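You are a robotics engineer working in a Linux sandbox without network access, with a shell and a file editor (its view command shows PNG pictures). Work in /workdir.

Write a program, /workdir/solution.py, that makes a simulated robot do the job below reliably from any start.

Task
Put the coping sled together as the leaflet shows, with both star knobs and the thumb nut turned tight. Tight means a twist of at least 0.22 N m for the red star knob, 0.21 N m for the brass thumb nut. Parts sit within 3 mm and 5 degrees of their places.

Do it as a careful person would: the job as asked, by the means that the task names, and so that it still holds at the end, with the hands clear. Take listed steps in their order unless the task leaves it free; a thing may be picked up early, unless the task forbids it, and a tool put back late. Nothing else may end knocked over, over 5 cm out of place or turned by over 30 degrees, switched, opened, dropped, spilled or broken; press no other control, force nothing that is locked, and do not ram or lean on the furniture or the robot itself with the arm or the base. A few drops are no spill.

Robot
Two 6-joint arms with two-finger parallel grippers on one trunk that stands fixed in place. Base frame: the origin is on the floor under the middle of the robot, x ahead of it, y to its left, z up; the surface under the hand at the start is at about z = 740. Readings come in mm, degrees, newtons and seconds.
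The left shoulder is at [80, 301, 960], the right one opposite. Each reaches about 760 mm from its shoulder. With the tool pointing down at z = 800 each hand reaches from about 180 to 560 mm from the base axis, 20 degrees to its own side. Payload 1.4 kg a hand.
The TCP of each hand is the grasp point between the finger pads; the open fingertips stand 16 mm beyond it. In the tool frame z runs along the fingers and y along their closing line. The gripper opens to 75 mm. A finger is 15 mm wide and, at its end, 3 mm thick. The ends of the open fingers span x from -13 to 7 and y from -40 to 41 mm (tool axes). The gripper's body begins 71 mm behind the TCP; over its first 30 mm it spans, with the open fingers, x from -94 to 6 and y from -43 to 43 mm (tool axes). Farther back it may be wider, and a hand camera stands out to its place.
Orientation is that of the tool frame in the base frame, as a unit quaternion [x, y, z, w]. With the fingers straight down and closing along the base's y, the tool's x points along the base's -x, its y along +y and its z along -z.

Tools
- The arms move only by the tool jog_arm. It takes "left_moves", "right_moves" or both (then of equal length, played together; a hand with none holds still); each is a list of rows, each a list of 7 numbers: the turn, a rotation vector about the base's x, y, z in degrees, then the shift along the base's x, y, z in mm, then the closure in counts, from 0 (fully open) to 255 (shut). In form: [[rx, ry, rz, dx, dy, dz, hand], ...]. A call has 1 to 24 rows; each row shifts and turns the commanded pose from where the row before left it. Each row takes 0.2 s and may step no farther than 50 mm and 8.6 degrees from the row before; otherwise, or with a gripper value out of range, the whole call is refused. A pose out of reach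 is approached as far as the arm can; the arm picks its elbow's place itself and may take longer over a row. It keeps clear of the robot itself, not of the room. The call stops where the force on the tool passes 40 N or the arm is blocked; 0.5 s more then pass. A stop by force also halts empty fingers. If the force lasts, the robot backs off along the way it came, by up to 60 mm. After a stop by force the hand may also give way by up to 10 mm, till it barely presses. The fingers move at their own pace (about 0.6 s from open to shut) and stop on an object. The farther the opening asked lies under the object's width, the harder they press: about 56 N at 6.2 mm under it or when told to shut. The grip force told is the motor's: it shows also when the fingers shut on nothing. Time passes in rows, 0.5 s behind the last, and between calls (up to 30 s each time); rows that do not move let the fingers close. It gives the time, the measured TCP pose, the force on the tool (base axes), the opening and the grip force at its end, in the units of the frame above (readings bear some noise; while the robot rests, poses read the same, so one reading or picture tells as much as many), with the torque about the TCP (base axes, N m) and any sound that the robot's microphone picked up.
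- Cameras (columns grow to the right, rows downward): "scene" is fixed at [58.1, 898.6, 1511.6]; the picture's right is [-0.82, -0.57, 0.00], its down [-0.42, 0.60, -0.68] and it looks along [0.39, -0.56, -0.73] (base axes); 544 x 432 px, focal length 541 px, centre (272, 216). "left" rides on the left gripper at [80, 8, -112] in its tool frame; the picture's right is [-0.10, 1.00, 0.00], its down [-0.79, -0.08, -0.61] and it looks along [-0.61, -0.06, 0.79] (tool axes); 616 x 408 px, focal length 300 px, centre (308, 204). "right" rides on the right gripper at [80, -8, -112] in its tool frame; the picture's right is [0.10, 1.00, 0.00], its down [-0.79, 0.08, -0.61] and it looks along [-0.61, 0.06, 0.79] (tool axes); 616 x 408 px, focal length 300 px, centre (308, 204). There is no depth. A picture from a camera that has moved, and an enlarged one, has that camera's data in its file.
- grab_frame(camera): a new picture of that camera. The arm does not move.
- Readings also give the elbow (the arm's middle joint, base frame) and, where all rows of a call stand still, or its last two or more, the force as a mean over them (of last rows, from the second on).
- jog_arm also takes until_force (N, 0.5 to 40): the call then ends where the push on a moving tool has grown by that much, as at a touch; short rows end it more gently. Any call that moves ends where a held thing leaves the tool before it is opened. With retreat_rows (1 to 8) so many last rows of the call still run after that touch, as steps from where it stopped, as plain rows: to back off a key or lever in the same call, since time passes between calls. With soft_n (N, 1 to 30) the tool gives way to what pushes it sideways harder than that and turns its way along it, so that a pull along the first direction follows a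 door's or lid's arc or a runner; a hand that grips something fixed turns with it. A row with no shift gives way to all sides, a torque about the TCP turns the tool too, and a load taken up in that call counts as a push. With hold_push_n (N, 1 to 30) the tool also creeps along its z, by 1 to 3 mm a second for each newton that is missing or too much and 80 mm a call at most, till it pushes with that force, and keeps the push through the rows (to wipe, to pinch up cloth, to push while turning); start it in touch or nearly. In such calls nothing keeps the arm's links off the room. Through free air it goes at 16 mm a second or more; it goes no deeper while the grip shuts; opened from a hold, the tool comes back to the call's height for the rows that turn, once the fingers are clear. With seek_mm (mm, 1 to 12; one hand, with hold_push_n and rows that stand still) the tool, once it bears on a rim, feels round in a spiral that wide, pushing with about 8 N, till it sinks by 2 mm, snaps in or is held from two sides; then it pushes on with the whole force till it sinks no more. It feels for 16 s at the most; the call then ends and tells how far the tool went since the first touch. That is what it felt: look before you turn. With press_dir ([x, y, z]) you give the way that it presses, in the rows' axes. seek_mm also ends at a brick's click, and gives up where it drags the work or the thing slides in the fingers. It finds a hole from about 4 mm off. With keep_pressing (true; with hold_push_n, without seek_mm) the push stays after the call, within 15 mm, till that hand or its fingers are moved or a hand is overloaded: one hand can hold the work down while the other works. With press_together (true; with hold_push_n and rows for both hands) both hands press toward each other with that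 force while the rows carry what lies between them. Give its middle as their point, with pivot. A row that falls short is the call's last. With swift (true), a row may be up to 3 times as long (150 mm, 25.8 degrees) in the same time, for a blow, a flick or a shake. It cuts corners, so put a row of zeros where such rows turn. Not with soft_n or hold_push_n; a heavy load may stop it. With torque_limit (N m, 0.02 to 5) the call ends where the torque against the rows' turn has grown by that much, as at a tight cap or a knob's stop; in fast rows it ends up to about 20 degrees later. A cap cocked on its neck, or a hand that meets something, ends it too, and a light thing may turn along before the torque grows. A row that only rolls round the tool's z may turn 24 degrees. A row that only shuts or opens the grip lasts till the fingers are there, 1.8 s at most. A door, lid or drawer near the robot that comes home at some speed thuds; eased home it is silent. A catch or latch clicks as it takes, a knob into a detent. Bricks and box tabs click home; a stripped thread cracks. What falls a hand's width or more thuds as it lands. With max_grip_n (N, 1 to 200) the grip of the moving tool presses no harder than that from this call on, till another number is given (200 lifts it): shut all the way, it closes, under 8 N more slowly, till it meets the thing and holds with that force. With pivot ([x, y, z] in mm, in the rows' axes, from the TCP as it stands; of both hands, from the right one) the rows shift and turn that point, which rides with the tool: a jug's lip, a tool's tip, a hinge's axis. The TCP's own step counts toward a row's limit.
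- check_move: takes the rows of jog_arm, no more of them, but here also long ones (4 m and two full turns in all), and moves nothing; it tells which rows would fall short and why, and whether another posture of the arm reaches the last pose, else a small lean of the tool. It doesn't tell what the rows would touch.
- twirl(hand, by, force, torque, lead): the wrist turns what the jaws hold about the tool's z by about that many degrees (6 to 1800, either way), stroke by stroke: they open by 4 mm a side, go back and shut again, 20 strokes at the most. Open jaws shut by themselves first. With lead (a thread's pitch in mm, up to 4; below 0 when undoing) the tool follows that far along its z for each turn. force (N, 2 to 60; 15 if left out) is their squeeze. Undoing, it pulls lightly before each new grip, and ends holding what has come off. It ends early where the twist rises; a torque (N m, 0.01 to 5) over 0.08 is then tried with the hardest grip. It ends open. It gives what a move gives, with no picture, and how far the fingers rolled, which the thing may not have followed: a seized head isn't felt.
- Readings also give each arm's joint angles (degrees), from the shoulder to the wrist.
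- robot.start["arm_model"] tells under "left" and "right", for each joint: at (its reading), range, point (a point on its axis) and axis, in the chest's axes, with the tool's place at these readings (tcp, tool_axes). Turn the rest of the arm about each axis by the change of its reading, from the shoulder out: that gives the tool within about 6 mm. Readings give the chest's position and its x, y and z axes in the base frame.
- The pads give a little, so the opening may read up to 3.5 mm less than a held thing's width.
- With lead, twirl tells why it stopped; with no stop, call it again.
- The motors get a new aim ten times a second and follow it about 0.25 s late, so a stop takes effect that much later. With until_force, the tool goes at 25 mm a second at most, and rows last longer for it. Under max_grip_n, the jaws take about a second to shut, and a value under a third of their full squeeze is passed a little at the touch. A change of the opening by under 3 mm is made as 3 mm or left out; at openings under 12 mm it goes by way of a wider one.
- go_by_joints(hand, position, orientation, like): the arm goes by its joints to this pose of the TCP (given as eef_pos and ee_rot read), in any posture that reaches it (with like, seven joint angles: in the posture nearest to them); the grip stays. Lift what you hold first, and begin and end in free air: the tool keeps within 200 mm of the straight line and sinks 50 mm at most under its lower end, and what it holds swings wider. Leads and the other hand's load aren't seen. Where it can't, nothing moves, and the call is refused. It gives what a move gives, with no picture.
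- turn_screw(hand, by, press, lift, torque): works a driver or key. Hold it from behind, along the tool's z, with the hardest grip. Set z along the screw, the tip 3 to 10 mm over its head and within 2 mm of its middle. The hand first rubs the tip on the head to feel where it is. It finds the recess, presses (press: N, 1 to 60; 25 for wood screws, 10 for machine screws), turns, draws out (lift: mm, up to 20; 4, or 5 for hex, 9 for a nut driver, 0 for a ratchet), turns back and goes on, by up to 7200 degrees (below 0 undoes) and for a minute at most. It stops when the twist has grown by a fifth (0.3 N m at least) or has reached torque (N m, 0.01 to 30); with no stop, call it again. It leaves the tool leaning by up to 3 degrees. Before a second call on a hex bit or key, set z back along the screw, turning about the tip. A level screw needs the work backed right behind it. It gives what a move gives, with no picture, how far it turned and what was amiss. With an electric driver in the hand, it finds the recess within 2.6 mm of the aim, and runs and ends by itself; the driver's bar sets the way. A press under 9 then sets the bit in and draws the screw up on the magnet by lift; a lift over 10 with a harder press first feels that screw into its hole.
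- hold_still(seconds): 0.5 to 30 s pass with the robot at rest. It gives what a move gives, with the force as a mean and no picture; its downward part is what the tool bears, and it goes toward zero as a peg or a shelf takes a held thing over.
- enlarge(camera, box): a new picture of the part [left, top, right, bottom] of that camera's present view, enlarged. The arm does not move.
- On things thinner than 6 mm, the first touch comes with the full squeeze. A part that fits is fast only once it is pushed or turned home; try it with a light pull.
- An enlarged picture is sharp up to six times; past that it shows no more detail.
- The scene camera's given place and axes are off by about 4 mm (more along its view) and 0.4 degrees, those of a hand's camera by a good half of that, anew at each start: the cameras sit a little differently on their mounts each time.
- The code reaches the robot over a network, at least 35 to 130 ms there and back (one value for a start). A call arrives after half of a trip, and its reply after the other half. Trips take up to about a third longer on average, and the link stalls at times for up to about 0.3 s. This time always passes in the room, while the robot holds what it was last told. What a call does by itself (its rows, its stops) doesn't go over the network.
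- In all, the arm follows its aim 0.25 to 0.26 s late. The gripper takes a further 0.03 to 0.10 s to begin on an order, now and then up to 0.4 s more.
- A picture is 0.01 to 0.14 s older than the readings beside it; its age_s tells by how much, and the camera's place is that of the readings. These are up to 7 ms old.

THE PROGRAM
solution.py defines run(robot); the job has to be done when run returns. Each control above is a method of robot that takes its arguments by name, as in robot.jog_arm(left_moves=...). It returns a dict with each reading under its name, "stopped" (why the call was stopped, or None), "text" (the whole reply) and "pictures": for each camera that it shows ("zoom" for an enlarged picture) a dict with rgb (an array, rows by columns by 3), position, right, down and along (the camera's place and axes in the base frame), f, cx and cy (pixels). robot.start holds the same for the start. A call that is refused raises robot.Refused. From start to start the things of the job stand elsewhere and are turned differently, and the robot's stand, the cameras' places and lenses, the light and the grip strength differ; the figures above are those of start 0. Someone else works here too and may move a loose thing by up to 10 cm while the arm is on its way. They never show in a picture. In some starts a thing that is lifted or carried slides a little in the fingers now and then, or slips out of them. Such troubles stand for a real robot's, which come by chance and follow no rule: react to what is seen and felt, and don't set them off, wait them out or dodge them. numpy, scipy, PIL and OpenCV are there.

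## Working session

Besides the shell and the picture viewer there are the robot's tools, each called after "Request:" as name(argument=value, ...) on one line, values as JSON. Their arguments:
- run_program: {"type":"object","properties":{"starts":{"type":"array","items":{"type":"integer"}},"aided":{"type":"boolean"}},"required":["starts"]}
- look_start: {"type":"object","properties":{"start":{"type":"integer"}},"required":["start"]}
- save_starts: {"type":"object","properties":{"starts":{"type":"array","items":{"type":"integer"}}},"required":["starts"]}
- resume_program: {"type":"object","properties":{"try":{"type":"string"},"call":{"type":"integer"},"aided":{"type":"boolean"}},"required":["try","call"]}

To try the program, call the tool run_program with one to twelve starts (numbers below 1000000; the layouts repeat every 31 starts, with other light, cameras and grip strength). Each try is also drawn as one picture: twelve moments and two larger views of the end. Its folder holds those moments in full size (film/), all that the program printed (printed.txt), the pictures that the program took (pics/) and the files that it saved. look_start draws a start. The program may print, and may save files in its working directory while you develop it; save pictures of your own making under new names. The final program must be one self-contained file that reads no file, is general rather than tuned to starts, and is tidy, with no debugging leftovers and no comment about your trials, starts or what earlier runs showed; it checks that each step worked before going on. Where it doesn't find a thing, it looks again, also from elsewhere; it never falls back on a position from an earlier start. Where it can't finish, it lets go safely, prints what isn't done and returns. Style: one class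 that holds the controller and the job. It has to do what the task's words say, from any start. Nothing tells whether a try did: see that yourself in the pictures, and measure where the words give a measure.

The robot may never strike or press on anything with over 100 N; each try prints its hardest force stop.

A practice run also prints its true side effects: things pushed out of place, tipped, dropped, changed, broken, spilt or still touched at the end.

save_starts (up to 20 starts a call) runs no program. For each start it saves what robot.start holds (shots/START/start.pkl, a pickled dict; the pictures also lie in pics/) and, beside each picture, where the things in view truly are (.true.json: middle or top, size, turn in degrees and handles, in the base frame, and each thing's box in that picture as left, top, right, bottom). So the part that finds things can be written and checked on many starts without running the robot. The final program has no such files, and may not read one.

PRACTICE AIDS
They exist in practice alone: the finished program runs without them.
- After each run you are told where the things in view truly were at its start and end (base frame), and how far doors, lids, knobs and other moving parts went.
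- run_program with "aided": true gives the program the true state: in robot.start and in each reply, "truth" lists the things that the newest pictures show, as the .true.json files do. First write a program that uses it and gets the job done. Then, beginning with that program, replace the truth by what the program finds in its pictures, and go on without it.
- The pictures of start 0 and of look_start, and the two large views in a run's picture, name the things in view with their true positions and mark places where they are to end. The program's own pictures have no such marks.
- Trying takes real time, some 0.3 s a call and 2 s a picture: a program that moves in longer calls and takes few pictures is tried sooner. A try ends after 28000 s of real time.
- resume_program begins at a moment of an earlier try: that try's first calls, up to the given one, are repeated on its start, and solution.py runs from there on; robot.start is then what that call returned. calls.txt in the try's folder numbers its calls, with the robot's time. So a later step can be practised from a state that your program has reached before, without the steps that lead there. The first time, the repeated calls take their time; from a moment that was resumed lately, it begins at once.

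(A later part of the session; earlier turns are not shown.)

```bash
cd /workdir && cat src/c_vis.py src/d_models.py
```

```text
# ---------------------------------------------------------------- pictures

CELL = 5.0
GRID = np.stack(np.meshgrid(np.arange(130, 950, CELL), np.arange(-620, 820, CELL), [TABLE], indexing="ij"), -1)[:, :, 0]


def read_picture(picture):
    axes = np.array([picture["right"], picture["down"], picture["along"]], float).T
    pose = shift(picture["position"])
    pose[:3, :3] = Rotation.from_matrix(axes).as_matrix()
    raw = np.asarray(picture["rgb"], np.float32)
    return Record(raw=raw, pose=pose, f=picture["f"], centre=np.array([picture["cx"], picture["cy"]]),
                  size=np.array(raw.shape[1::-1]))


def project(view, points):
    """Pixels of points given in the camera's frame."""
    return points[..., :2] / np.maximum(points[..., 2:], 1.0) * view.f + view.centre


def on_plane(view, camera, pixels, height):
    """Where the rays through pixels meet a level plane above the table; far away if they do not."""
    rays = np.c_[(pixels - view.centre) / view.f, np.ones(len(pixels))] @ camera[:3, :3].T
    return camera[:3, 3] + rays * (TABLE + height - camera[2, 3]) / np.minimum(rays[:, 2:], -1e-3)


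def in_frame(view, pixels, margin=0.0):
    return ((pixels > margin) & (pixels < view.size - margin)).all(-1)


def sample(image, pixels):
    """Bilinear values at a two-dimensional array of pixels."""
    return cv2.remap(image, (pixels - 0.5).astype(np.float32), None, cv2.INTER_LINEAR,
                     borderMode=cv2.BORDER_REPLICATE)


def hidden(points, eye, solids, grow):
    """Which points lie behind one of the solids, as seen from the eye."""
    result = np.zeros(len(points), bool)
    for body in solids:
        normals, offsets = body.planes[:, :3], body.planes[:, 3] - grow
        start = normals @ eye + offsets
        rate = (points - eye) @ normals.T
        with np.errstate(divide="ignore", invalid="ignore"):
            cross = -start / rate
        enter = np.where(rate < 0, cross, 0).max(1)
        leave = np.where(rate > 0, cross, 1).min(1).clip(max=1)
        result |= enter < leave
    return result


def contour(shape, pose, blockers=()):
    """Visible edge points of a shape, with outward normals and groups; pose and blockers in the camera's frame."""
    eye = inv(pose)[:3, 3]
    e = shape.edges
    ray = eye - e[:, :3]
    front_1, front_2 = (ray * e[:, 6:9]).sum(1) > 0, (ray * e[:, 9:12]).sum(1) > 0
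    is_rim = np.isin(e[:, 12], (FACE, HOLE))
    keep = np.where(is_rim, front_1, front_1 != front_2)
    e, normal = e[keep], unit(np.cross(e[keep, 3:6], ray[keep]))
    outward = e[:, 9:12] + e[:, 6:9] * ~is_rim[keep, None]
    normal *= np.where((normal * outward).sum(1) < 0, -1, 1)[:, None]
    points, normals, groups = [e[:, :3]], [normal], [e[:, 12]]
    r = shape.rings
    towards = eye[:2] - r[:, :2]
    cosine = (r[:, 3] * r[:, 4] + (r[:, 2] - eye[2]) * r[:, 5]) / (r[:, 4] * norm(towards, axis=1) + 1e-9)
    r, towards, cosine = (a[np.abs(cosine) < 1] for a in (r, towards, cosine))
    for sign in (1, -1):
        a = np.arctan2(towards[:, 1], towards[:, 0]) + sign * np.arccos(cosine)
        radial = np.c_[np.cos(a), np.sin(a)]
        points.append(np.c_[r[:, :2] + r[:, 3:4] * radial, r[:, 2]])
        normals.append(np.c_[r[:, 4:5] * radial, r[:, 5]])
        groups.append(r[:, 6])
    points, normals, groups = np.vstack(points), np.vstack(normals), np.concatenate(groups).astype(int)
    beside = points + 0.3 * normals * (groups != HOLE)[:, None]
    keep = ~hidden(beside + (beside - eye) * (groups == OUTLINE)[:, None], eye, shape.solids, -0.1)
    keep[keep] = ~hidden(apply(pose, points[keep]), np.zeros(3), blockers, 1.5)
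    return points[keep], normals[keep], groups[keep]


def wood_colour(views):
    """The table's colour in one camera's views."""
    rgb = np.vstack([view.raw[::4, ::4].reshape(-1, 3) for view in views]) + 1
    warm, yellow = rgb[:, 0] / rgb[:, 1], rgb[:, 1] / rgb[:, 2]
    bright = rgb[:, 1] > 0.6 * np.percentile(rgb[:, 1], 90)
    return np.median(rgb[bright & (warm > 0.97) & (warm < 1.35) & (yellow > 1.12) & (yellow < 1.55)], axis=0)


def colour_mask(names, rgb):
    """Which colours, given as shares of the table's colour, belong to one of some classes."""
    logs = np.log(rgb + 0.04)
    features = (logs[..., 0] - logs[..., 1], logs[..., 1] - logs[..., 2], logs.max(-1))
    return np.any([np.all([(f > low) & (f < high) for f, (low, high) in zip(features, COLOURS[name])], axis=0)
                   for name in names.split()], axis=0)


def find_edges(view, pixels, outward, reach, colour, outline):
    """Along each normal: the offset of the likeliest edge, and how far to trust it."""
    step = max(0.5, reach / 12)
    offsets = np.arange(-int(reach / step) - 5, int(reach / step) + 6) * step
    image = cv2.GaussianBlur(view.image, (0, 0), max(0.6, 0.8 * step))
    across = pixels[:, None] + offsets[None, :, None] * outward[:, None]
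    sideways = outward[:, None, ::-1] * (1.2, -1.2)
    profile = sum(sample(image, across + k * sideways) for k in (-1, 0, 1)) / 3
    slope = norm(profile[:, 2:] - profile[:, :-2], axis=2) / (2 * step)
    low, middle, high = slope[:, 3:-5], slope[:, 4:-4], slope[:, 5:-3]
    inside = colour_mask(colour, profile)
    fitting = np.where(outline[:, None], 0.12 + 0.44 * (inside[:, :-10] | inside[:, 2:-8]) * (2.0 - inside[:, 10:]), 1)
    trust = np.minimum(middle * max(step, 1) / (0.02 + 0.05 * profile[:, 5:-5].mean(2)), 1) * fitting
    score = trust * middle ** 0.5 * ((middle >= low) & (middle >= high)) * np.exp(-(offsets[5:-5] / reach) ** 2)
    best = np.arange(len(pixels)), score.argmax(1)
    peak = 0.5 * (low[best] - high[best]) / np.minimum(low[best] - 2 * middle[best] + high[best], -1e-6)
    return offsets[5:-5][best[1]] + step * peak.clip(-1, 1), trust[best] * (score[best] > 0)


def fit(shape, colour, views, prior, spread, blockers=(), reach=6.0, start=None):
    """Fits a shape's edges to views from one camera place, with a Gaussian prior on its pose in that camera.

    Gives the pose, its covariance, how many points of the outline agree with it, their share of the whole
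    outline and their share of the edges that face along the shape's x.
    """
    pose, firmness = prior if start is None else start, inv(spread)
    information, count, share, ends = firmness, 0, 0.0, 0.0
    for reach in [*np.geomspace(reach, 1.0, int(np.log(reach) / 0.45) + 2), 0.8]:
        points, normals, groups = contour(shape, pose, blockers)
        matches = []
        for view in views:
            seen = apply(pose, points)
            pixels = project(view, seen)
            keep = in_frame(view, pixels, 3) & (seen[:, 2] > 20) & ((groups <= FACE) | (reach < 2.5))
            if keep.any():
                scale = view.f / np.median(seen[keep, 2])
                outward = unit((normals[keep] @ pose[:3, :3].T)[:, :2])
                outline = groups[keep] <= FACE
                offset, trust = find_edges(view, pixels[keep], outward, max(2.0, reach * scale), colour, outline)
                edge = (pixels[keep] + offset[:, None] * outward - view.centre) / view.f
                planes = np.c_[outward, -(outward * edge).sum(1)]
                noise = np.full(len(trust), np.hypot(0.35 / scale, reach / 7))
                matches.append(np.c_[points[keep], unit(planes), trust, noise, outline])
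        if not matches:
            break
        points, planes, (trust, noise, outline) = (m := np.vstack(matches))[:, :3], m[:, 3:6], m[:, 6:].T
        for _ in range(3):
            miss = (apply(pose, points) * planes).sum(1)
            local = planes @ pose[:3, :3]
            rates = np.c_[np.radians(np.cross(points, local)), local]
            weight = trust / (1 + (miss / noise) ** 2 / 2) / (2 * noise) ** 2
            information = rates.T * weight @ rates + firmness
            pull = rates.T @ (weight * miss) + firmness @ to_vector(inv(prior) @ pose)
            pose = pose @ from_vector(-np.linalg.solve(information, pull))
        agreeing = outline * (np.abs(miss) < 2.5 * noise) * (trust > 0.45)
        count, lengthwise = agreeing.sum(), local[:, 0] ** 2
        share, ends = count / max(outline.sum(), 1), agreeing @ lengthwise / max(outline @ lengthwise, 1)
    return Record(pose=pose, spread=inv(information), count=count, share=share, ends=ends)


def fit_part(kind, view, prior, spread, blockers, reach):
    """Fits a part; a long one is also tried farther along its length, where little of its outline tells."""
    best = first = fit(kind.shape, kind.rim, [view], prior, spread, blockers, reach)
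    if kind.period > 100:
        for slide in (-8, 8, -16, 16, -24, 24):
            if first.share > 0.4 and best.ends < 0.75:
                found = fit(kind.shape, kind.rim, [view], first.pose @ shift(slide, 0), spread, blockers, 4)
                best = found if found.share + found.ends > best.share + best.ends + 0.1 else best
        best.share = min(best.share, best.ends + 0.3)
    return best


def silhouette(view, bodies, grow=0):
    """The pixels that convex bodies cover, each given by its corners in the camera's frame."""
    mask = np.zeros(view.size[::-1], np.uint8)
    for points in bodies:
        points = points[points[:, 2] > 5]
        if len(points) > 2:
            corners = cv2.convexHull(((project(view, points).clip(-4000, 4000) - 0.5) * 8).astype(np.int32))
            cv2.fillConvexPoly(mask, corners, 1, shift=3)
    return cv2.dilate(mask, np.ones((2 * grow + 1,) * 2, np.uint8)) > 0


def plan_view(view, camera, mask, height):
    """A mask's values over the grid of the table, at a height; 0 where the view does not show the cell."""
    seen = apply(inv(camera), GRID + (0, 0, height))
    pixels = project(view, seen)
    values = sample(np.where(view.hand, 0, mask).astype(np.float32), pixels)
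    return values * (in_frame(view, pixels) & (seen[..., 2] > 20))


def match_rectangle(inner, outer, half_size, depth, yaws):
    """The score and the pose of the rectangle with the most of one plan inside its edge and of another outside."""
    reach = int(norm(half_size) / CELL) + 7
    cells = np.mgrid[-reach:reach + 1, -reach:reach + 1].transpose(1, 2, 0) * CELL
    best = (-1, None)
    for yaw in yaws:
        beyond = (np.abs(cells @ turn("z", yaw)[:2, :2]) - half_size).max(2)
        inside, around = (((beyond >= low) & (beyond < high)).astype(np.float32) for low, high in ((-depth, 0), (0, 22)))
        score = np.sqrt(cv2.filter2D(inner, -1, inside / inside.sum(), borderType=0).clip(0)
                        * cv2.filter2D(outer, -1, around / around.sum(), borderType=0).clip(0))
        i, j = np.unravel_index(score.argmax(), score.shape)
        if score[i, j] > best[0]:
            best = score[i, j], on_table(*GRID[i, j, :2], yaw)
    return best


def match_base(view, camera):
    green = colour_mask("green", view.image)
    return match_rectangle(plan_view(view, camera, 2.0 * green - 1, 10),
                           plan_view(view, camera, 1.0 * colour_mask("wood", view.image) - green, 10),
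                           (125, 75), 75, range(0, 180, 5))


def wood_around(view, shape, pose):
    """The share of wood in the 5 mm round a shape whose pose in the camera is given."""
    bodies = [apply(pose, body.points) for body in shape.solids]
    around = silhouette(view, bodies, int(5 * view.f / pose[2, 3]) + 2) & ~silhouette(view, bodies, 2) & ~view.hand
    return colour_mask("woody", view.image[around]).mean() if around.any() else 0.0


def cropped(view, corner, size, scale):
    return Record(f=view.f * scale, centre=(view.centre - corner) * scale, size=np.ceil(size * scale).astype(int))


def match_blobs(view, camera, kind, rests):
    """Poses, each a turn of one of the resting poses, in which a kind of part would fill a patch of its colour."""
    mask = cv2.morphologyEx((colour_mask(kind.colour, view.image) & ~view.hand).astype(np.uint8), cv2.MORPH_CLOSE,
                            np.ones((3, 3)))
    mask = cv2.morphologyEx(mask, cv2.MORPH_OPEN, np.ones((3, 3)))
    count, labels, boxes, centres = cv2.connectedComponentsWithStats(mask)
    matches = []
    for i in np.flatnonzero(boxes[1:, 4] > 40) + 1:
        point = on_plane(view, camera, centres[i:i + 1], kind.height / 2)[0]
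        per_mm = view.f / apply(inv(camera), point)[2]
        if not 0.1 < boxes[i, 4] / per_mm ** 2 / kind.area < 2.2:
            continue
        corner = boxes[i, :2] + boxes[i, 2:4] / 2 - kind.radius * 1.7 * per_mm
        scale = 70 / (kind.radius * 3.4 * per_mm)
        crop = cropped(view, corner, np.full(2, 70 / scale), scale)
        pixels = np.dstack(np.meshgrid(*[np.arange(n) + 0.5 for n in crop.size]))
        source = pixels / scale + corner
        shown = in_frame(view, source) & (sample(view.hand.astype(np.float32), source) == 0)
        blob = (sample((labels == i).astype(np.float32), source) > 0.5) & shown
        best = (0.45, None)
        for rest, period in rests:
            for yaw in np.arange(0, period or 1, 9):
                pose = on_table(*point[:2], yaw) @ rest
                for _ in range(3):
                    cover = silhouette(crop, [apply(inv(camera) @ pose, body.points) for body in kind.shape.solids])
                    seen = cover & shown
                    if not (seen & blob).any():
                        break
                    overlap = (seen & blob).sum() / (seen | blob).sum() * min(1, 1.6 * seen.sum() / cover.sum())
                    best = max(best, (overlap, pose), key=lambda match: match[0])
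                    ends = on_plane(crop, camera, np.array([pixels[seen].mean(0), pixels[blob].mean(0)]), kind.height / 2)
                    pose = shift(ends[1] - ends[0]) @ pose
        if best[1] is not None:
            matches.append(best)
    return matches


# ---------------------------------------------------------------- the hand and the things of the job

# Limits of log(red / green), log(green / blue) and log(brightest), all relative to the table's wood.
COLOURS = {
    "wood": ((-0.05, 0.06), (-0.07, 0.09), (-0.9, 0.6)),
    "woody": ((-0.05, 0.16), (-0.08, 0.3), (-1.2, 1)),
    "green": ((-2, -0.22), (-0.3, 0.3), (-2.2, 0.1)),
    "dark": ((-0.35, 0.12), (-0.75, 0.02), (-4, -0.62)),
    "shade": ((-2, 0.1), (-0.7, 0.4), (-4, -0.85)),
    "white": ((-0.2, -0.04), (-0.35, -0.1), (-0.6, 1)),
    "cherry": ((0.27, 0.55), (0.02, 0.36), (-1.4, 0.4)),
    "orange": ((0.35, 1.5), (0.33, 3), (-1.4, 0.7)),
    "warm": ((0.16, 1.5), (-0.25, 3), (-2, 0.7)),
    "red": ((0.5, 3), (-0.45, 0.2), (-2, 0.3)),
    "blue": ((-3, -0.28), (-3, -0.42), (-2.2, 0.5)),
    "walnut": ((0.1, 0.38), (-0.17, 0.22), (-2.2, -0.55)),
    "brass": ((-0.02, 0.38), (0.28, 3), (-1.8, 0.8)),
    "steel": ((-0.25, -0.04), (-0.42, -0.12), (-1.4, 0.6)),
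}


def finger(side):
    """A finger's two blades, with its inner face at y = 0."""
    tip = [(x, y, 15) for x in (6, -6.3) for y in (0, 2.7)]
    waist = [(x, y, -11) for x in (6, -26) for y in (0, 7.25)]
    root = [(x, y, z) for x, z in ((6, -51), (6, -67), (-57, -49), (-57, -67)) for y in (2.5, 23.8)]
    return np.array(tip + waist) * (1, side, 1), np.array(waist + root) * (1, side, 1)


OPEN_FINGERS = join(*[hull(blade + (0, side * 37.5, 0), 1.5) for side in (1, -1) for blade in finger(side)])
FINGERS = {side: [solid(blade) for blade in finger(side)]
           + block((-94, -57), sorted((0, side * 22)), (-67, -47)).solids for side in (1, -1)}
HOUSING = block((-94, 8), (-48, 48), (-101, -57)).solids
WRIST = block((-82, -6), (-38, 38), (-205, -100)).solids + block((-10, 106), (-26, 26), (-144, -104)).solids


def hand_solids(opening):
    return HOUSING + [body for side in (1, -1) for body in moved(FINGERS[side], shift(0, side * opening / 2))]


def stud(x, y, top):
    tip = lathe([(4, top - 16), (4, top - 1.9), (3.05, top)], (x, y), METAL, 16, 2.2)
    return join(piece(tip.edges[np.abs(tip.edges[:, 2] - top + 2) < 1], tip.rings), holes([(x, y)], 3.05, top, 16),
                piece(solids=lathe([(4, 12), (4, top - 2), (3, top)], (x, y)).solids))


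def pin(x, y):
    tip = lathe([(3, 12), (3, PIN_TOP - 1.2), (1.85, PIN_TOP)], (x, y), METAL, 12, 99)
    return join(piece(tip.edges[tip.edges[:, 2] == PIN_TOP], solids=tip.solids), holes([(x, y)], 3, PIN_TOP - 1.2, 12))


STUDS = {"A": (-95, -12, 74.8), "B": (0, -12, 74.8), "C": (78, -20, 95.2)}
PINS, PIN_TOP = [(-95, -50), (-95, 26), (0, -50), (0, 26), (-60, 60), (60, 60)], 24.0
LETTERING = np.array([[(x, y, 12) for x in np.arange(40, 112, 1.5)] for y in (-66, -64, -62, -60)])
BASE = join(block((-125, 125), (-75, 75), (0, 12), step=4), *[stud(*s) for s in STUDS.values()], *[pin(*p) for p in PINS])
BASE_SKIN = skin(BASE.solids)
PEG_HEIGHT = 17.0
BOARD_SKIN = skin(join(block((-55, 55), (-22, 22), (0, 10)),
                       *[lathe([(8, 10), (8, PEG_HEIGHT - 1)], (x, 0)) for x in (-30, 30)]).solids)
LEAFLET_SKIN = skin([solid([(x, y, z) for x in (-210, 210) for y, z in ((0, 0), (130, 266), (193, 0))])], 12)


def kind(name, colour, shape, period, width, tips, pinch, place=0.0, lead=0.0, rim=None):
    """A sort of part, which looks the same after a turn by period (0: by any turn).

    It is that wide between the fingers. They close along its y on y = place, lead mm short of its middle,
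    with their tips and the middle of their touch at those heights. Rim is its colour seen at a slant.
    """
    span = np.abs(shape.edges[shape.edges[:, 12] == HOLE, 0]).max(initial=0) * (period > 100)
    extent = np.ptp(np.vstack([body.points for body in shape.solids]), axis=0)
    return Record(name=name, colour=colour, rim=rim or colour, shape=shape, period=period, width=width, tips=tips,
                  pinch=pinch, place=place, lead=lead, skin=skin(shape.solids), height=extent[2],
                  span=span, radius=norm(extent) / 2, area=np.sort(extent)[1:].prod())


GUARD = kind("chip guard", "orange", join(
    block((-85, 85), (-10.65, 14.15), (0, 5.7)), block((-85, 85), (8.6, 14.15), (0, 41.8)),
    holes([(-60, 0), (60, 0)], 3.55, 5.7)), 360, 6, 20, 31, place=11.4, lead=20, rim="warm")
FENCE = kind("fence block", "cherry", join(
    block((-54, 54), (-13, 13), (0, 18), 0.35), holes([(0, 0)], 4.6, 18), holes([(-38, 0), (38, 0)], 3.5, 18)),
    180, 26, 3, 11, rim="warm")
SPACER = kind("spacer", "dark", join(
    lathe([(9.5, 0), (10, 0.5), (10, 13.5), (9.5, 14)]), holes([(0, 0)], 4.55, 14)), 0, 20, 2.5, 8)
BAR = kind("clamp bar", "blue", join(
    block((-66, 66), (-15, 15), (0, 10), 0.25), holes([(-47.5, 0), (47.5, 0)], 4.7, 10)), 180, 30, 2, 6)
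WASHER = kind("washer", "steel", join(
    lathe([(13.5, 0), (14, 0.5), (14, 4.5), (13.5, 5)], group=METAL), holes([(0, 0)], 4.5, 5),
    piece(circle((0, 0), 13.8, 4.8, (0, 1), (1, 0), FACE))), 0, 28, 0.5, 3)
KNOB = kind("star knob", "red", join(
    star([(16.4, 10.6), (17.7, 12.3), (17.7, 21.3), (16.4, 23)], 2.5), lathe([(9.6, 0), (9.6, 10.6)])), 72, 37.5, 10, 17)
GRIP = kind("walnut grip", "walnut", join(
    lathe([(17.8, 0), (17.8, 5.1), (13.5, 12.4), (16.4, 30), (16.45, 57.8), (12.6, 70)], splits=(2,)),
    holes([(0, 0)], 4.55, 70)), 0, 33, 33, 45)
NUT = kind("thumb nut", "brass", join(
    lathe([(14.3, 6.3), (14.3, 13.9), (13.4, 15.4)]), lathe([(8.9, 0), (8.9, 6.3)]), holes([(0, 0)], 4.3, 15.4)),
    0, 28.6, 4.5, 10.5)
KINDS = (GUARD, FENCE, SPACER, BAR, WASHER, KNOB, GRIP, NUT)

# The leaflet's order: each part's kind and its seat on the base.
STEPS = [(GUARD, shift(0, 60, 12)),
         *[(FENCE, shift(x, -12, 12) @ turn("z", 90)) for x in (-95, 0)],
         *[(SPACER, shift(x, -12, 30)) for x in (-95, 0)],
         (BAR, shift(-47.5, -12, 44)),
         *[(WASHER, shift(x, -12, 54)) for x in (-95, 0)],
         *[(KNOB, shift(x, -12, 59)) for x in (-95, 0)],
         (GRIP, shift(78, -20, 12)),
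         (NUT, shift(78, -20, 82))]


HOVER = 50.0
TILTS = {15: 0.0, 5: 1.5, 25: 0.7, 35: 2.5, 45: 5.0, 55: 9.0}
RELAY_COST = 4.0
# Where the hands look from: swing and reach from the shoulder, height, yaw and tilt; mirrored for the right arm.
STATIONS = ((30, 300, 250, 30, 0), (25, 420, 200, 10, 5), (-10, 300, 250, -10, 0), (-15, 430, 190, -40, 10),
            (-45, 380, 220, -20, 0), (-40, 420, 200, -75, 0), (5, 200, 250, 30, -10))


def grasp_on(kind, heading, tilt):
    """The tool's pose in a part's frame."""
    t = np.radians(tilt)
    height = kind.tips + 15.5 * np.cos(t) + 6 * np.sin(t)
    back = kind.lead + (height - kind.pinch) * np.tan(t)
    return shift(0, kind.place, height) @ turn("z", heading) @ tool_pose((-back, 0, 0), 0, tilt)


def hover_over(kind, tool):
    """Where the tool waits before a grasp, so that its camera has the whole part in view."""
    back = unit(tool[:3, 0] * (1, 1, 0)) * 0.4 * kind.radius * (kind.period > 100)
    return shift(back + (0, 0, HOVER)) @ tool


def nearest_twin(kind, pose, other, seated=False):
    """Of the turns of a part about its axis that look the same, or sit the same, the one nearest to another pose."""
    angle = yaw_of(inv(pose) @ other)
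    return pose @ turn("z", angle - (wrap(angle, kind.period) if kind.period > 100 * seated else 0))


def entries(seat):
    """The heights over its seat at which a part meets the tips of its studs and of its pins."""
    tips = [top for x, y, top in STUDS.values() if abs(y - seat[1, 3]) < 1 and abs(x - seat[0, 3]) < 50][:1]
    return [top - seat[2, 3] for top in tips + [PIN_TOP] * int(seat[2, 3] < PIN_TOP and seat[0, 3] < 50)]


def closure_for(opening):
    return int(np.clip(255 * (1 - opening / 75), 0, 255))
```

```bash
cd /workdir && cat src/m_motion.py src/n_sight.py src/o_plan.py
```

```text
class SledBuilder:
    """The controller of both arms and the job that they do."""

    def __init__(self, robot):
        self.robot = robot
        self.arms = {}
        for i, (hand, side) in enumerate(SIDE.items()):
            lens = read_picture(robot.start["pictures"][hand])
            mount = inv(tool_reading(robot.start, hand)) @ lens.pose
            self.arms[hand] = Record(
                name=hand, root=shift(60, side * 300, 960), lens=lens, told_mount=mount, mount=mount,
                wood=wood_colour([lens]), closure=0, held=None, parked=False, way=np.zeros(6), friction=np.c_[np.zeros(6), FRICTION],
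                doubt=np.tile(np.eye(2) * 0.09, (6, 1, 1)), errors=3 + len(ERROR_MEAN) * i + np.arange(len(ERROR_MEAN)))
        self.parts = [Record(kind=kind, pose=None, mounted=False, seat=None, in_camera=None) for kind, _ in STEPS]
        self.base, self.table, self.fixtures = False, None, {}
        self.read(robot.start)
        self.state = np.r_[np.zeros(3), ERROR_MEAN, ERROR_MEAN]
        self.covariance = np.diag(np.r_[60, 60, 10, ERROR_SPREAD, ERROR_SPREAD] ** 2)
        for arm in self.arms.values():
            self.trust_start(arm)

    # ------------------------------------------------------------ readings and their errors

    def read(self, reply):
        for hand, arm in self.arms.items():
            j, s = reply[hand + "_joint angles"], SIDE[hand]
            arm.q = refine(arm.root, [-s * j[0], j[1], j[3], j[4], s * (j[5] - 90), s * j[6]], tool_reading(reply, hand))
            arm.width = reply[hand + "_width"]
            arm.force = np.array(reply[hand + "_contact_force"])
        return reply

    def correction(self, arm, q, way, state=None):
        """What the links' true angles have beyond the motors' readings: offset, play and sag."""
        errors = (self.state if state is None else state)[arm.errors]
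        load = weight_on_joints(q)
        return errors[:6] - errors[6:12] * way + np.array([0, errors[12] * load[0], 0, errors[13] * load[1], 0, 0])

    def root(self, arm, state=None):
        errors = (self.state if state is None else state)[arm.errors]
        return arm.root @ from_vector(np.r_[errors[14:16], 0, errors[16:]])

    def true_pose(self, arm, q, way, state=None):
        return forward(self.root(arm, state), q + self.correction(arm, q, way, state))

    def angles(self, arm):
        return arm.q + self.correction(arm, arm.q, arm.way)

    def tool(self, arm):
        return self.true_pose(arm, arm.q, arm.way)

    def rates(self, arm, function):
        """How a function of the state changes with the base's pose and with an arm's errors."""
        here = function(self.state)
        rates = np.zeros((len(here), len(self.state)))
        for i in (0, 1, 2, *arm.errors):
            rates[:, i] = (function(self.state + 0.01 * np.eye(len(self.state))[i]) - here) / 0.01
        return rates

    def update(self, rates, surprise, spread, left):
        """Corrects the state by a measurement that had that spread beforehand and has that much left."""
        gain = self.covariance @ rates.T @ inv(spread)
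        self.state = self.state + gain @ surprise
        self.covariance = self.covariance - gain @ (spread - left) @ gain.T

    def trust_start(self, arm):
        """In its start posture an arm's grasp point is close to where it is read."""
        def miss(state):
            return gap(forward(arm.root, arm.q), self.true_pose(arm, arm.q, arm.way, state))[3:]

        rates = self.rates(arm, miss)
        self.update(rates, -miss(self.state), rates @ self.covariance @ rates.T + np.eye(3) * 2 ** 2, 0)

    def solve(self, arm, pose):
        """True joint angles for a tool pose, or None where the motors cannot get there."""
        angles = inverse(self.root(arm), pose)
        return angles if angles is not None and self.room_in_joints(arm, angles) > 0 else None

    def room_in_joints(self, arm, angles):
        q = angles - self.state[arm.errors[:6]]
        return np.minimum(q - JOINT_LOW, JOINT_HIGH - q).min()

    # ------------------------------------------------------------ motion

    def take_over(self, arm):
        """Makes the robot's commanded pose a known one: the pose that is read."""
        pose, q, s = forward(arm.root, arm.q), arm.q, SIDE[arm.name]
        arm.command = q.copy()
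        self.read(self.robot.go_by_joints(
            hand=arm.name, position=pose[:3, 3].tolist(),
            orientation=Rotation.from_matrix(pose[:3, :3]).as_quat().tolist(),
            like=[float(a) for a in (-s * q[0], q[1], 0, q[2], q[3], 90 + s * q[4], s * q[5])]))

    def play(self, arm, commands, hold=0, **options):
        """Sends joint commands as rows; tells whether they all ran."""
        rows, scale = [], 3 if options.get("swift") else 1
        for command in commands:
            start = arm.command
            step = gap(forward(arm.root, start), forward(arm.root, command))
            count = int(max(norm(step[:3]) / 8.2, norm(step[3:]) / 47) / scale) + 1
            poses = [forward(arm.root, q) for q in np.linspace(start, command, count + 1)]
            rows += [[*map(float, gap(a, b)), arm.closure] for a, b in zip(poses, poses[1:])]
            arm.command = command
        rows += [[0.0] * 6 + [arm.closure]] * hold
        for i in range(0, len(rows), 24):
            reply = self.read(self.robot.jog_arm(**{arm.name + "_moves": rows[i:i + 24]}, **options))
            if reply["stopped"] or "out of reach" in reply["text"]:
                self.take_over(arm)
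                return False
        return True

    def drive(self, arm, path, pace=1.0, hold=1, free=True, **options):
        """Follows true joint angles. Each motor is led by as much as its friction takes; idle ones are left slack."""
        before, here, way = arm.q, self.angles(arm), np.zeros(6)
        commands, command, travel = [], arm.q + arm.friction[:, 0], np.zeros(6)
        for angles in timed(arm.root, [here, *path], pace):
            moving = np.abs(angles - here) > 0.04
            travel = np.where(moving & (np.sign(angles - here) != way), 0, travel) + np.abs(angles - here) * moving
            way, here = np.where(moving, np.sign(angles - here), way), np.where(moving, angles, here)
            led = here - self.correction(arm, here, way) + arm.friction[:, 0] + arm.friction[:, 1] * way
            command = np.where(moving, led, command).clip(JOINT_LOW - LEAD_ROOM, JOINT_HIGH + LEAD_ROOM)
            commands.append(command)
        done = self.play(arm, commands, hold, **options)
        change = arm.q - before
        arm.way = np.where(travel > 1, way, (arm.way + change / ERROR_MEAN[6:12]).clip(-1, 1))
        self.age_calibration(arm, np.abs(change))
        if done and free:
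            self.learn_friction(arm, np.abs(change), way)
        return done

    def learn_friction(self, arm, change, way):
        """Updates each joint's bias and friction from how far it rests behind its command."""
        for j in np.flatnonzero(way):
            doubt = arm.doubt[j] + np.eye(2) * (0.05 ** 2 + min(change[j] * 0.008, 0.15) ** 2)
            h = np.array([1, way[j]])
            gain = doubt @ h / (h @ doubt @ h + (0.17 if change[j] > 0.08 else 0.05) ** 2)
            arm.friction[j] += gain * np.clip(arm.command[j] - arm.q[j] - h @ arm.friction[j], -0.7, 0.7)
            arm.friction[j] = arm.friction[j].clip((-1.5, 0.15), (1.5, 3.0))
            arm.doubt[j] = doubt - np.outer(gain, h @ doubt)

    def age_calibration(self, arm, moved):
        offsets = arm.errors[:6]
        self.covariance[offsets, offsets] += np.minimum(0.02 + 0.003 * moved, 0.08) ** 2

    def fingers(self, arm, opening, force=200):
        """Opens to that many mm, or shuts with at most that force."""
        arm.closure = closure_for(opening)
        self.play(arm, [], hold=1 if opening else 2, max_grip_n=force)

    # ------------------------------------------------------------ sight

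    def look(self, arm, at=None, margin=8.0):
        """A picture from a hand's camera, enlarged round some points in that camera's frame if they are given."""
        if at is None:
            picture = self.robot.grab_frame(camera=arm.name)["pictures"][arm.name]
        else:
            lens = arm.lens
            pixels = project(lens, at).clip(0, lens.size)
            need = np.ptp(pixels, axis=0) + 2 * margin * lens.f / at[:, 2].mean()
            size = lens.size * np.clip((need / lens.size).max(), 0.2, 1)
            corner = ((pixels.min(0) + pixels.max(0) - size) / 2).clip(0, lens.size - size)
            box = [int(edge) for edge in (*corner, *(corner + size))]
            picture = self.robot.enlarge(camera=arm.name, box=box)["pictures"]["zoom"]
        view = read_picture(picture)
        arm.q = refine(arm.root, arm.q, view.pose @ inv(arm.told_mount), 0.3)
        view.arm, view.q, view.way, view.opening = arm, arm.q, arm.way, arm.width
        return self.develop(view)

    def develop(self, view):
        """Scales a view's colours by the table's and marks what the hand hides."""
        view.image = view.raw / view.arm.wood
        view.fingers = moved(hand_solids(view.opening), inv(view.arm.mount))
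        view.hand = silhouette(view, [body.points for body in view.fingers], int(view.f / 90))
        return view

    def camera(self, view, state=None):
        return self.true_pose(view.arm, view.q, view.way, state) @ view.arm.mount

    def expect(self, view, pose=None):
        """A pose (or the base's) in a view's camera, how the state moves it there, and its covariance."""
        def seen(state):
            return inv(self.camera(view, state)) @ (on_table(*state[:3]) if pose is None else pose)

        expected = seen(self.state)
        rates = self.rates(view.arm, lambda state: to_vector(inv(expected) @ seen(state)))
        joints = rates[:, view.arm.errors[:6]]
        return expected, rates, (rates @ self.covariance @ rates.T + joints @ joints.T * 0.1 ** 2
                                 + np.diag([0.2, 0.2, 0.2, 0.7, 0.7, 0.7]) ** 2)

    def blockers(self, view, but=None):
        """The solids of the hand and of the parts, in a view's camera."""
        to_camera, bodies = inv(self.camera(view)), list(view.fingers)
        for part in self.parts:
            if part is not but and (part is view.arm.held or part.pose is not None):
                pose = part.in_camera if part is view.arm.held else to_camera @ self.place_of(part)
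                bodies += moved(part.kind.shape.solids, pose)
        return bodies

    def place_of(self, part):
        return self.base_pose() @ part.seat if part.mounted else part.pose

    def base_pose(self):
        return on_table(*self.state[:3])

    def measure_base(self, views, start=None):
        """Fits the base and corrects the state by it; gives its pose by this camera, or None."""
        expected, rates, spread = self.expect(views[0])
        reach = 12.0 if start is not None else np.clip(3 * np.sqrt(np.trace(spread[3:, 3:])), 4, 15)
        found = fit(BASE, "green shade", views, expected, spread, self.blockers(views[0]), reach, start)
        if found.share < 0.6 or found.count < 25:
            return None
        self.update(rates, to_vector(inv(expected) @ found.pose), spread, found.spread)
        return self.camera(views[0]) @ found.pose

    def calibrate_mount(self, arm):
        """Finds where the camera sits from how the open fingers look."""
        view = self.look(arm, apply(inv(arm.told_mount), [(0, y, z) for y in (-45, 45) for z in (-15, 15)]))
        found = fit(OPEN_FINGERS, "dark", [view], inv(arm.told_mount), np.diag([0.1, 0.1, 0.1, 3, 3, 3]) ** 2, (), 6)
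        if found.share > 0.7:
            arm.mount = inv(found.pose)

    def find_base(self, views):
        """Finds the base in survey views, and with it the errors of both arms."""
        matches = sorted(((*match_base(view, self.camera(view)), view) for view in views), key=lambda m: -m[0])
        matches = [(inv(self.camera(view)) @ pose, view) for score, pose, view in matches if score > 0.3]
        if not matches:
            return False
        pose = self.camera(matches[0][1]) @ matches[0][0]
        self.state[:3] = *pose[:2, 3], yaw_of(pose)
        self.forget_base(60, 10)
        used, covariance = [], self.covariance
        for start, view in matches:
            expected, _, spread = self.expect(view)
            start = start @ turn("z", 180 * (abs(yaw_of(inv(expected) @ start)) > 90))
            known = np.trace(spread[3:, 3:]) < 25
            if known or norm(gap(expected, start)[3:]) < 130:
                if self.measure_base([view], None if known else start) is not None:
                    used.append(view)
        if self.lettering(used, 180) > self.lettering(used, 0):
            self.state[2] += 180
        self.covariance = covariance
        used = [view for view in used if self.measure_base([view]) is not None]
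        return all(any(view.arm is arm for view in used) for arm in self.arms.values())

    def forget_base(self, shifted, turned):
        self.covariance[:3], self.covariance[:, :3] = 0, 0
        self.covariance[:3, :3] = np.diag([shifted, shifted, turned]) ** 2

    def lettering(self, views, yaw):
        """How patchy the base looks where its name is printed, were it turned by that yaw."""
        values = []
        for view in views:
            pixels = project(view, apply(inv(self.camera(view)) @ self.base_pose() @ turn("z", yaw), LETTERING))
            shown = in_frame(view, pixels) & (sample(view.hand.astype(np.float32), pixels) == 0)
            steps = np.abs(np.diff(np.log(sample(view.image, pixels)[..., 0] + 0.04), axis=1))
            values += list(steps[shown[:, 1:] & shown[:, :-1]])
        return np.mean(values) if values else 0.0

    # ------------------------------------------------------------ room to move

    def obstacles(self, but=(), fixed=True):
        """Points on everything that stands on the table, or on the parts alone."""
        clouds = [apply(self.base_pose(), BASE_SKIN)] if self.base and fixed else []
        clouds += [apply(pose, points) for pose, points in self.fixtures.values() if fixed]
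        clouds += [apply(self.place_of(part), part.kind.skin) for part in self.parts
                   if part.pose is not None and part not in but]
        return np.vstack(clouds + [np.zeros((0, 3))])

    def clearance(self, arm, angles, opening, points, load=()):
        """How far the arm, and a load given as solids in the tool's frame, stay from some points."""
        frames = joint_frames(self.root(arm), angles)
        local = apply(inv(frames[-1]), points)
        room = distance(local[(np.abs(local - (0, 0, -70)) < 190).all(1)], [*hand_solids(opening), *WRIST, *load])
        tall = points[points[:, 2] > TABLE + 60]
        for a, b in ((frames[2][:3, 3], frames[3][:3, 3]), (frames[3][:3, 3], frames[4][:3, 3])):
            share = np.clip((tall - a) @ (b - a) / ((b - a) @ (b - a)), 0, 1)
            room = min(room, norm(tall - a - np.outer(share, b - a), axis=1).min(initial=200) - 55)
        lowest = min(apply(frames[-1], body.points)[:, 2].min() for body in HOUSING + WRIST)
        return min(room, lowest - TABLE)

    def load_of(self, arm):
        return moved(arm.held.kind.shape.solids, arm.mount @ arm.held.in_camera) if arm.held else []

    def upright(self, arm, angles, rise):
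        """Joint angles along a straight rise of the tool; None where the arm cannot follow it."""
        pose = forward(self.root(arm), angles)
        path = [inverse(self.root(arm), shift(0, 0, dz) @ pose) for dz in np.linspace(0, rise, int(abs(rise) / 12) + 2)]
        return None if any(q is None or self.room_in_joints(arm, q) < -2 for q in path) else path

    def route(self, arm, goal):
        """The lowest way to some joint angles, up, across and down, that keeps clear of everything."""
        here, points, load = self.angles(arm), self.obstacles(), self.load_of(arm)
        heights = [forward(self.root(arm), q)[2, 3] for q in (here, goal)]
        best = (-np.inf, None)
        for level in (0, *np.arange(TABLE + 70, TABLE + 271, 25)):
            up, down = (self.upright(arm, q, max(level - z, 0)) for q, z in zip((here, goal), heights))
            if up is None or down is None or 0 < level < min(heights):
                continue
            across = np.linspace(up[-1], down[-1], int(np.abs(down[-1] - up[-1]).max() / 2.5) + 2)
            room = 18.0
            for q in across:
                lowest = min(apply(forward(self.root(arm), q), body.points)[:, 2].min() for body in FINGERS[1] + load)
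                room = min(room, lowest - TABLE, self.clearance(arm, q, arm.width, points, load))
                if room <= best[0]:
                    break
            if room > best[0]:
                best = room, up[1:] * int(level > heights[0]) + down[::-1][:len(down) if level > heights[1] else 1]
            if room >= 18:
                break
        return best[1] if best[0] > 4 else None

    def travel(self, arm, goal):
        """Goes to some joint angles, once the other arm is out of the way."""
        for other in self.arms.values():
            if other is not arm and not other.parked:
                self.park(other)
        arm.parked = False
        return self.follow(arm, goal)

    def follow(self, arm, goal):
        for _ in range(3):
            path = self.route(arm, goal)
            if path is not None and self.drive(arm, path):
                return True
            self.rise(arm, 30)
        return False

    def rise(self, arm, height, pace=0.5):
        path = self.upright(arm, self.angles(arm), height)
        return path is not None and self.drive(arm, path[1:], pace, free=False)

    def park(self, arm):
        side = SIDE[arm.name]
        arm.parked = self.follow(arm, inverse(self.root(arm), tool_pose([250, side * 480, 980], side * 40)))
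```

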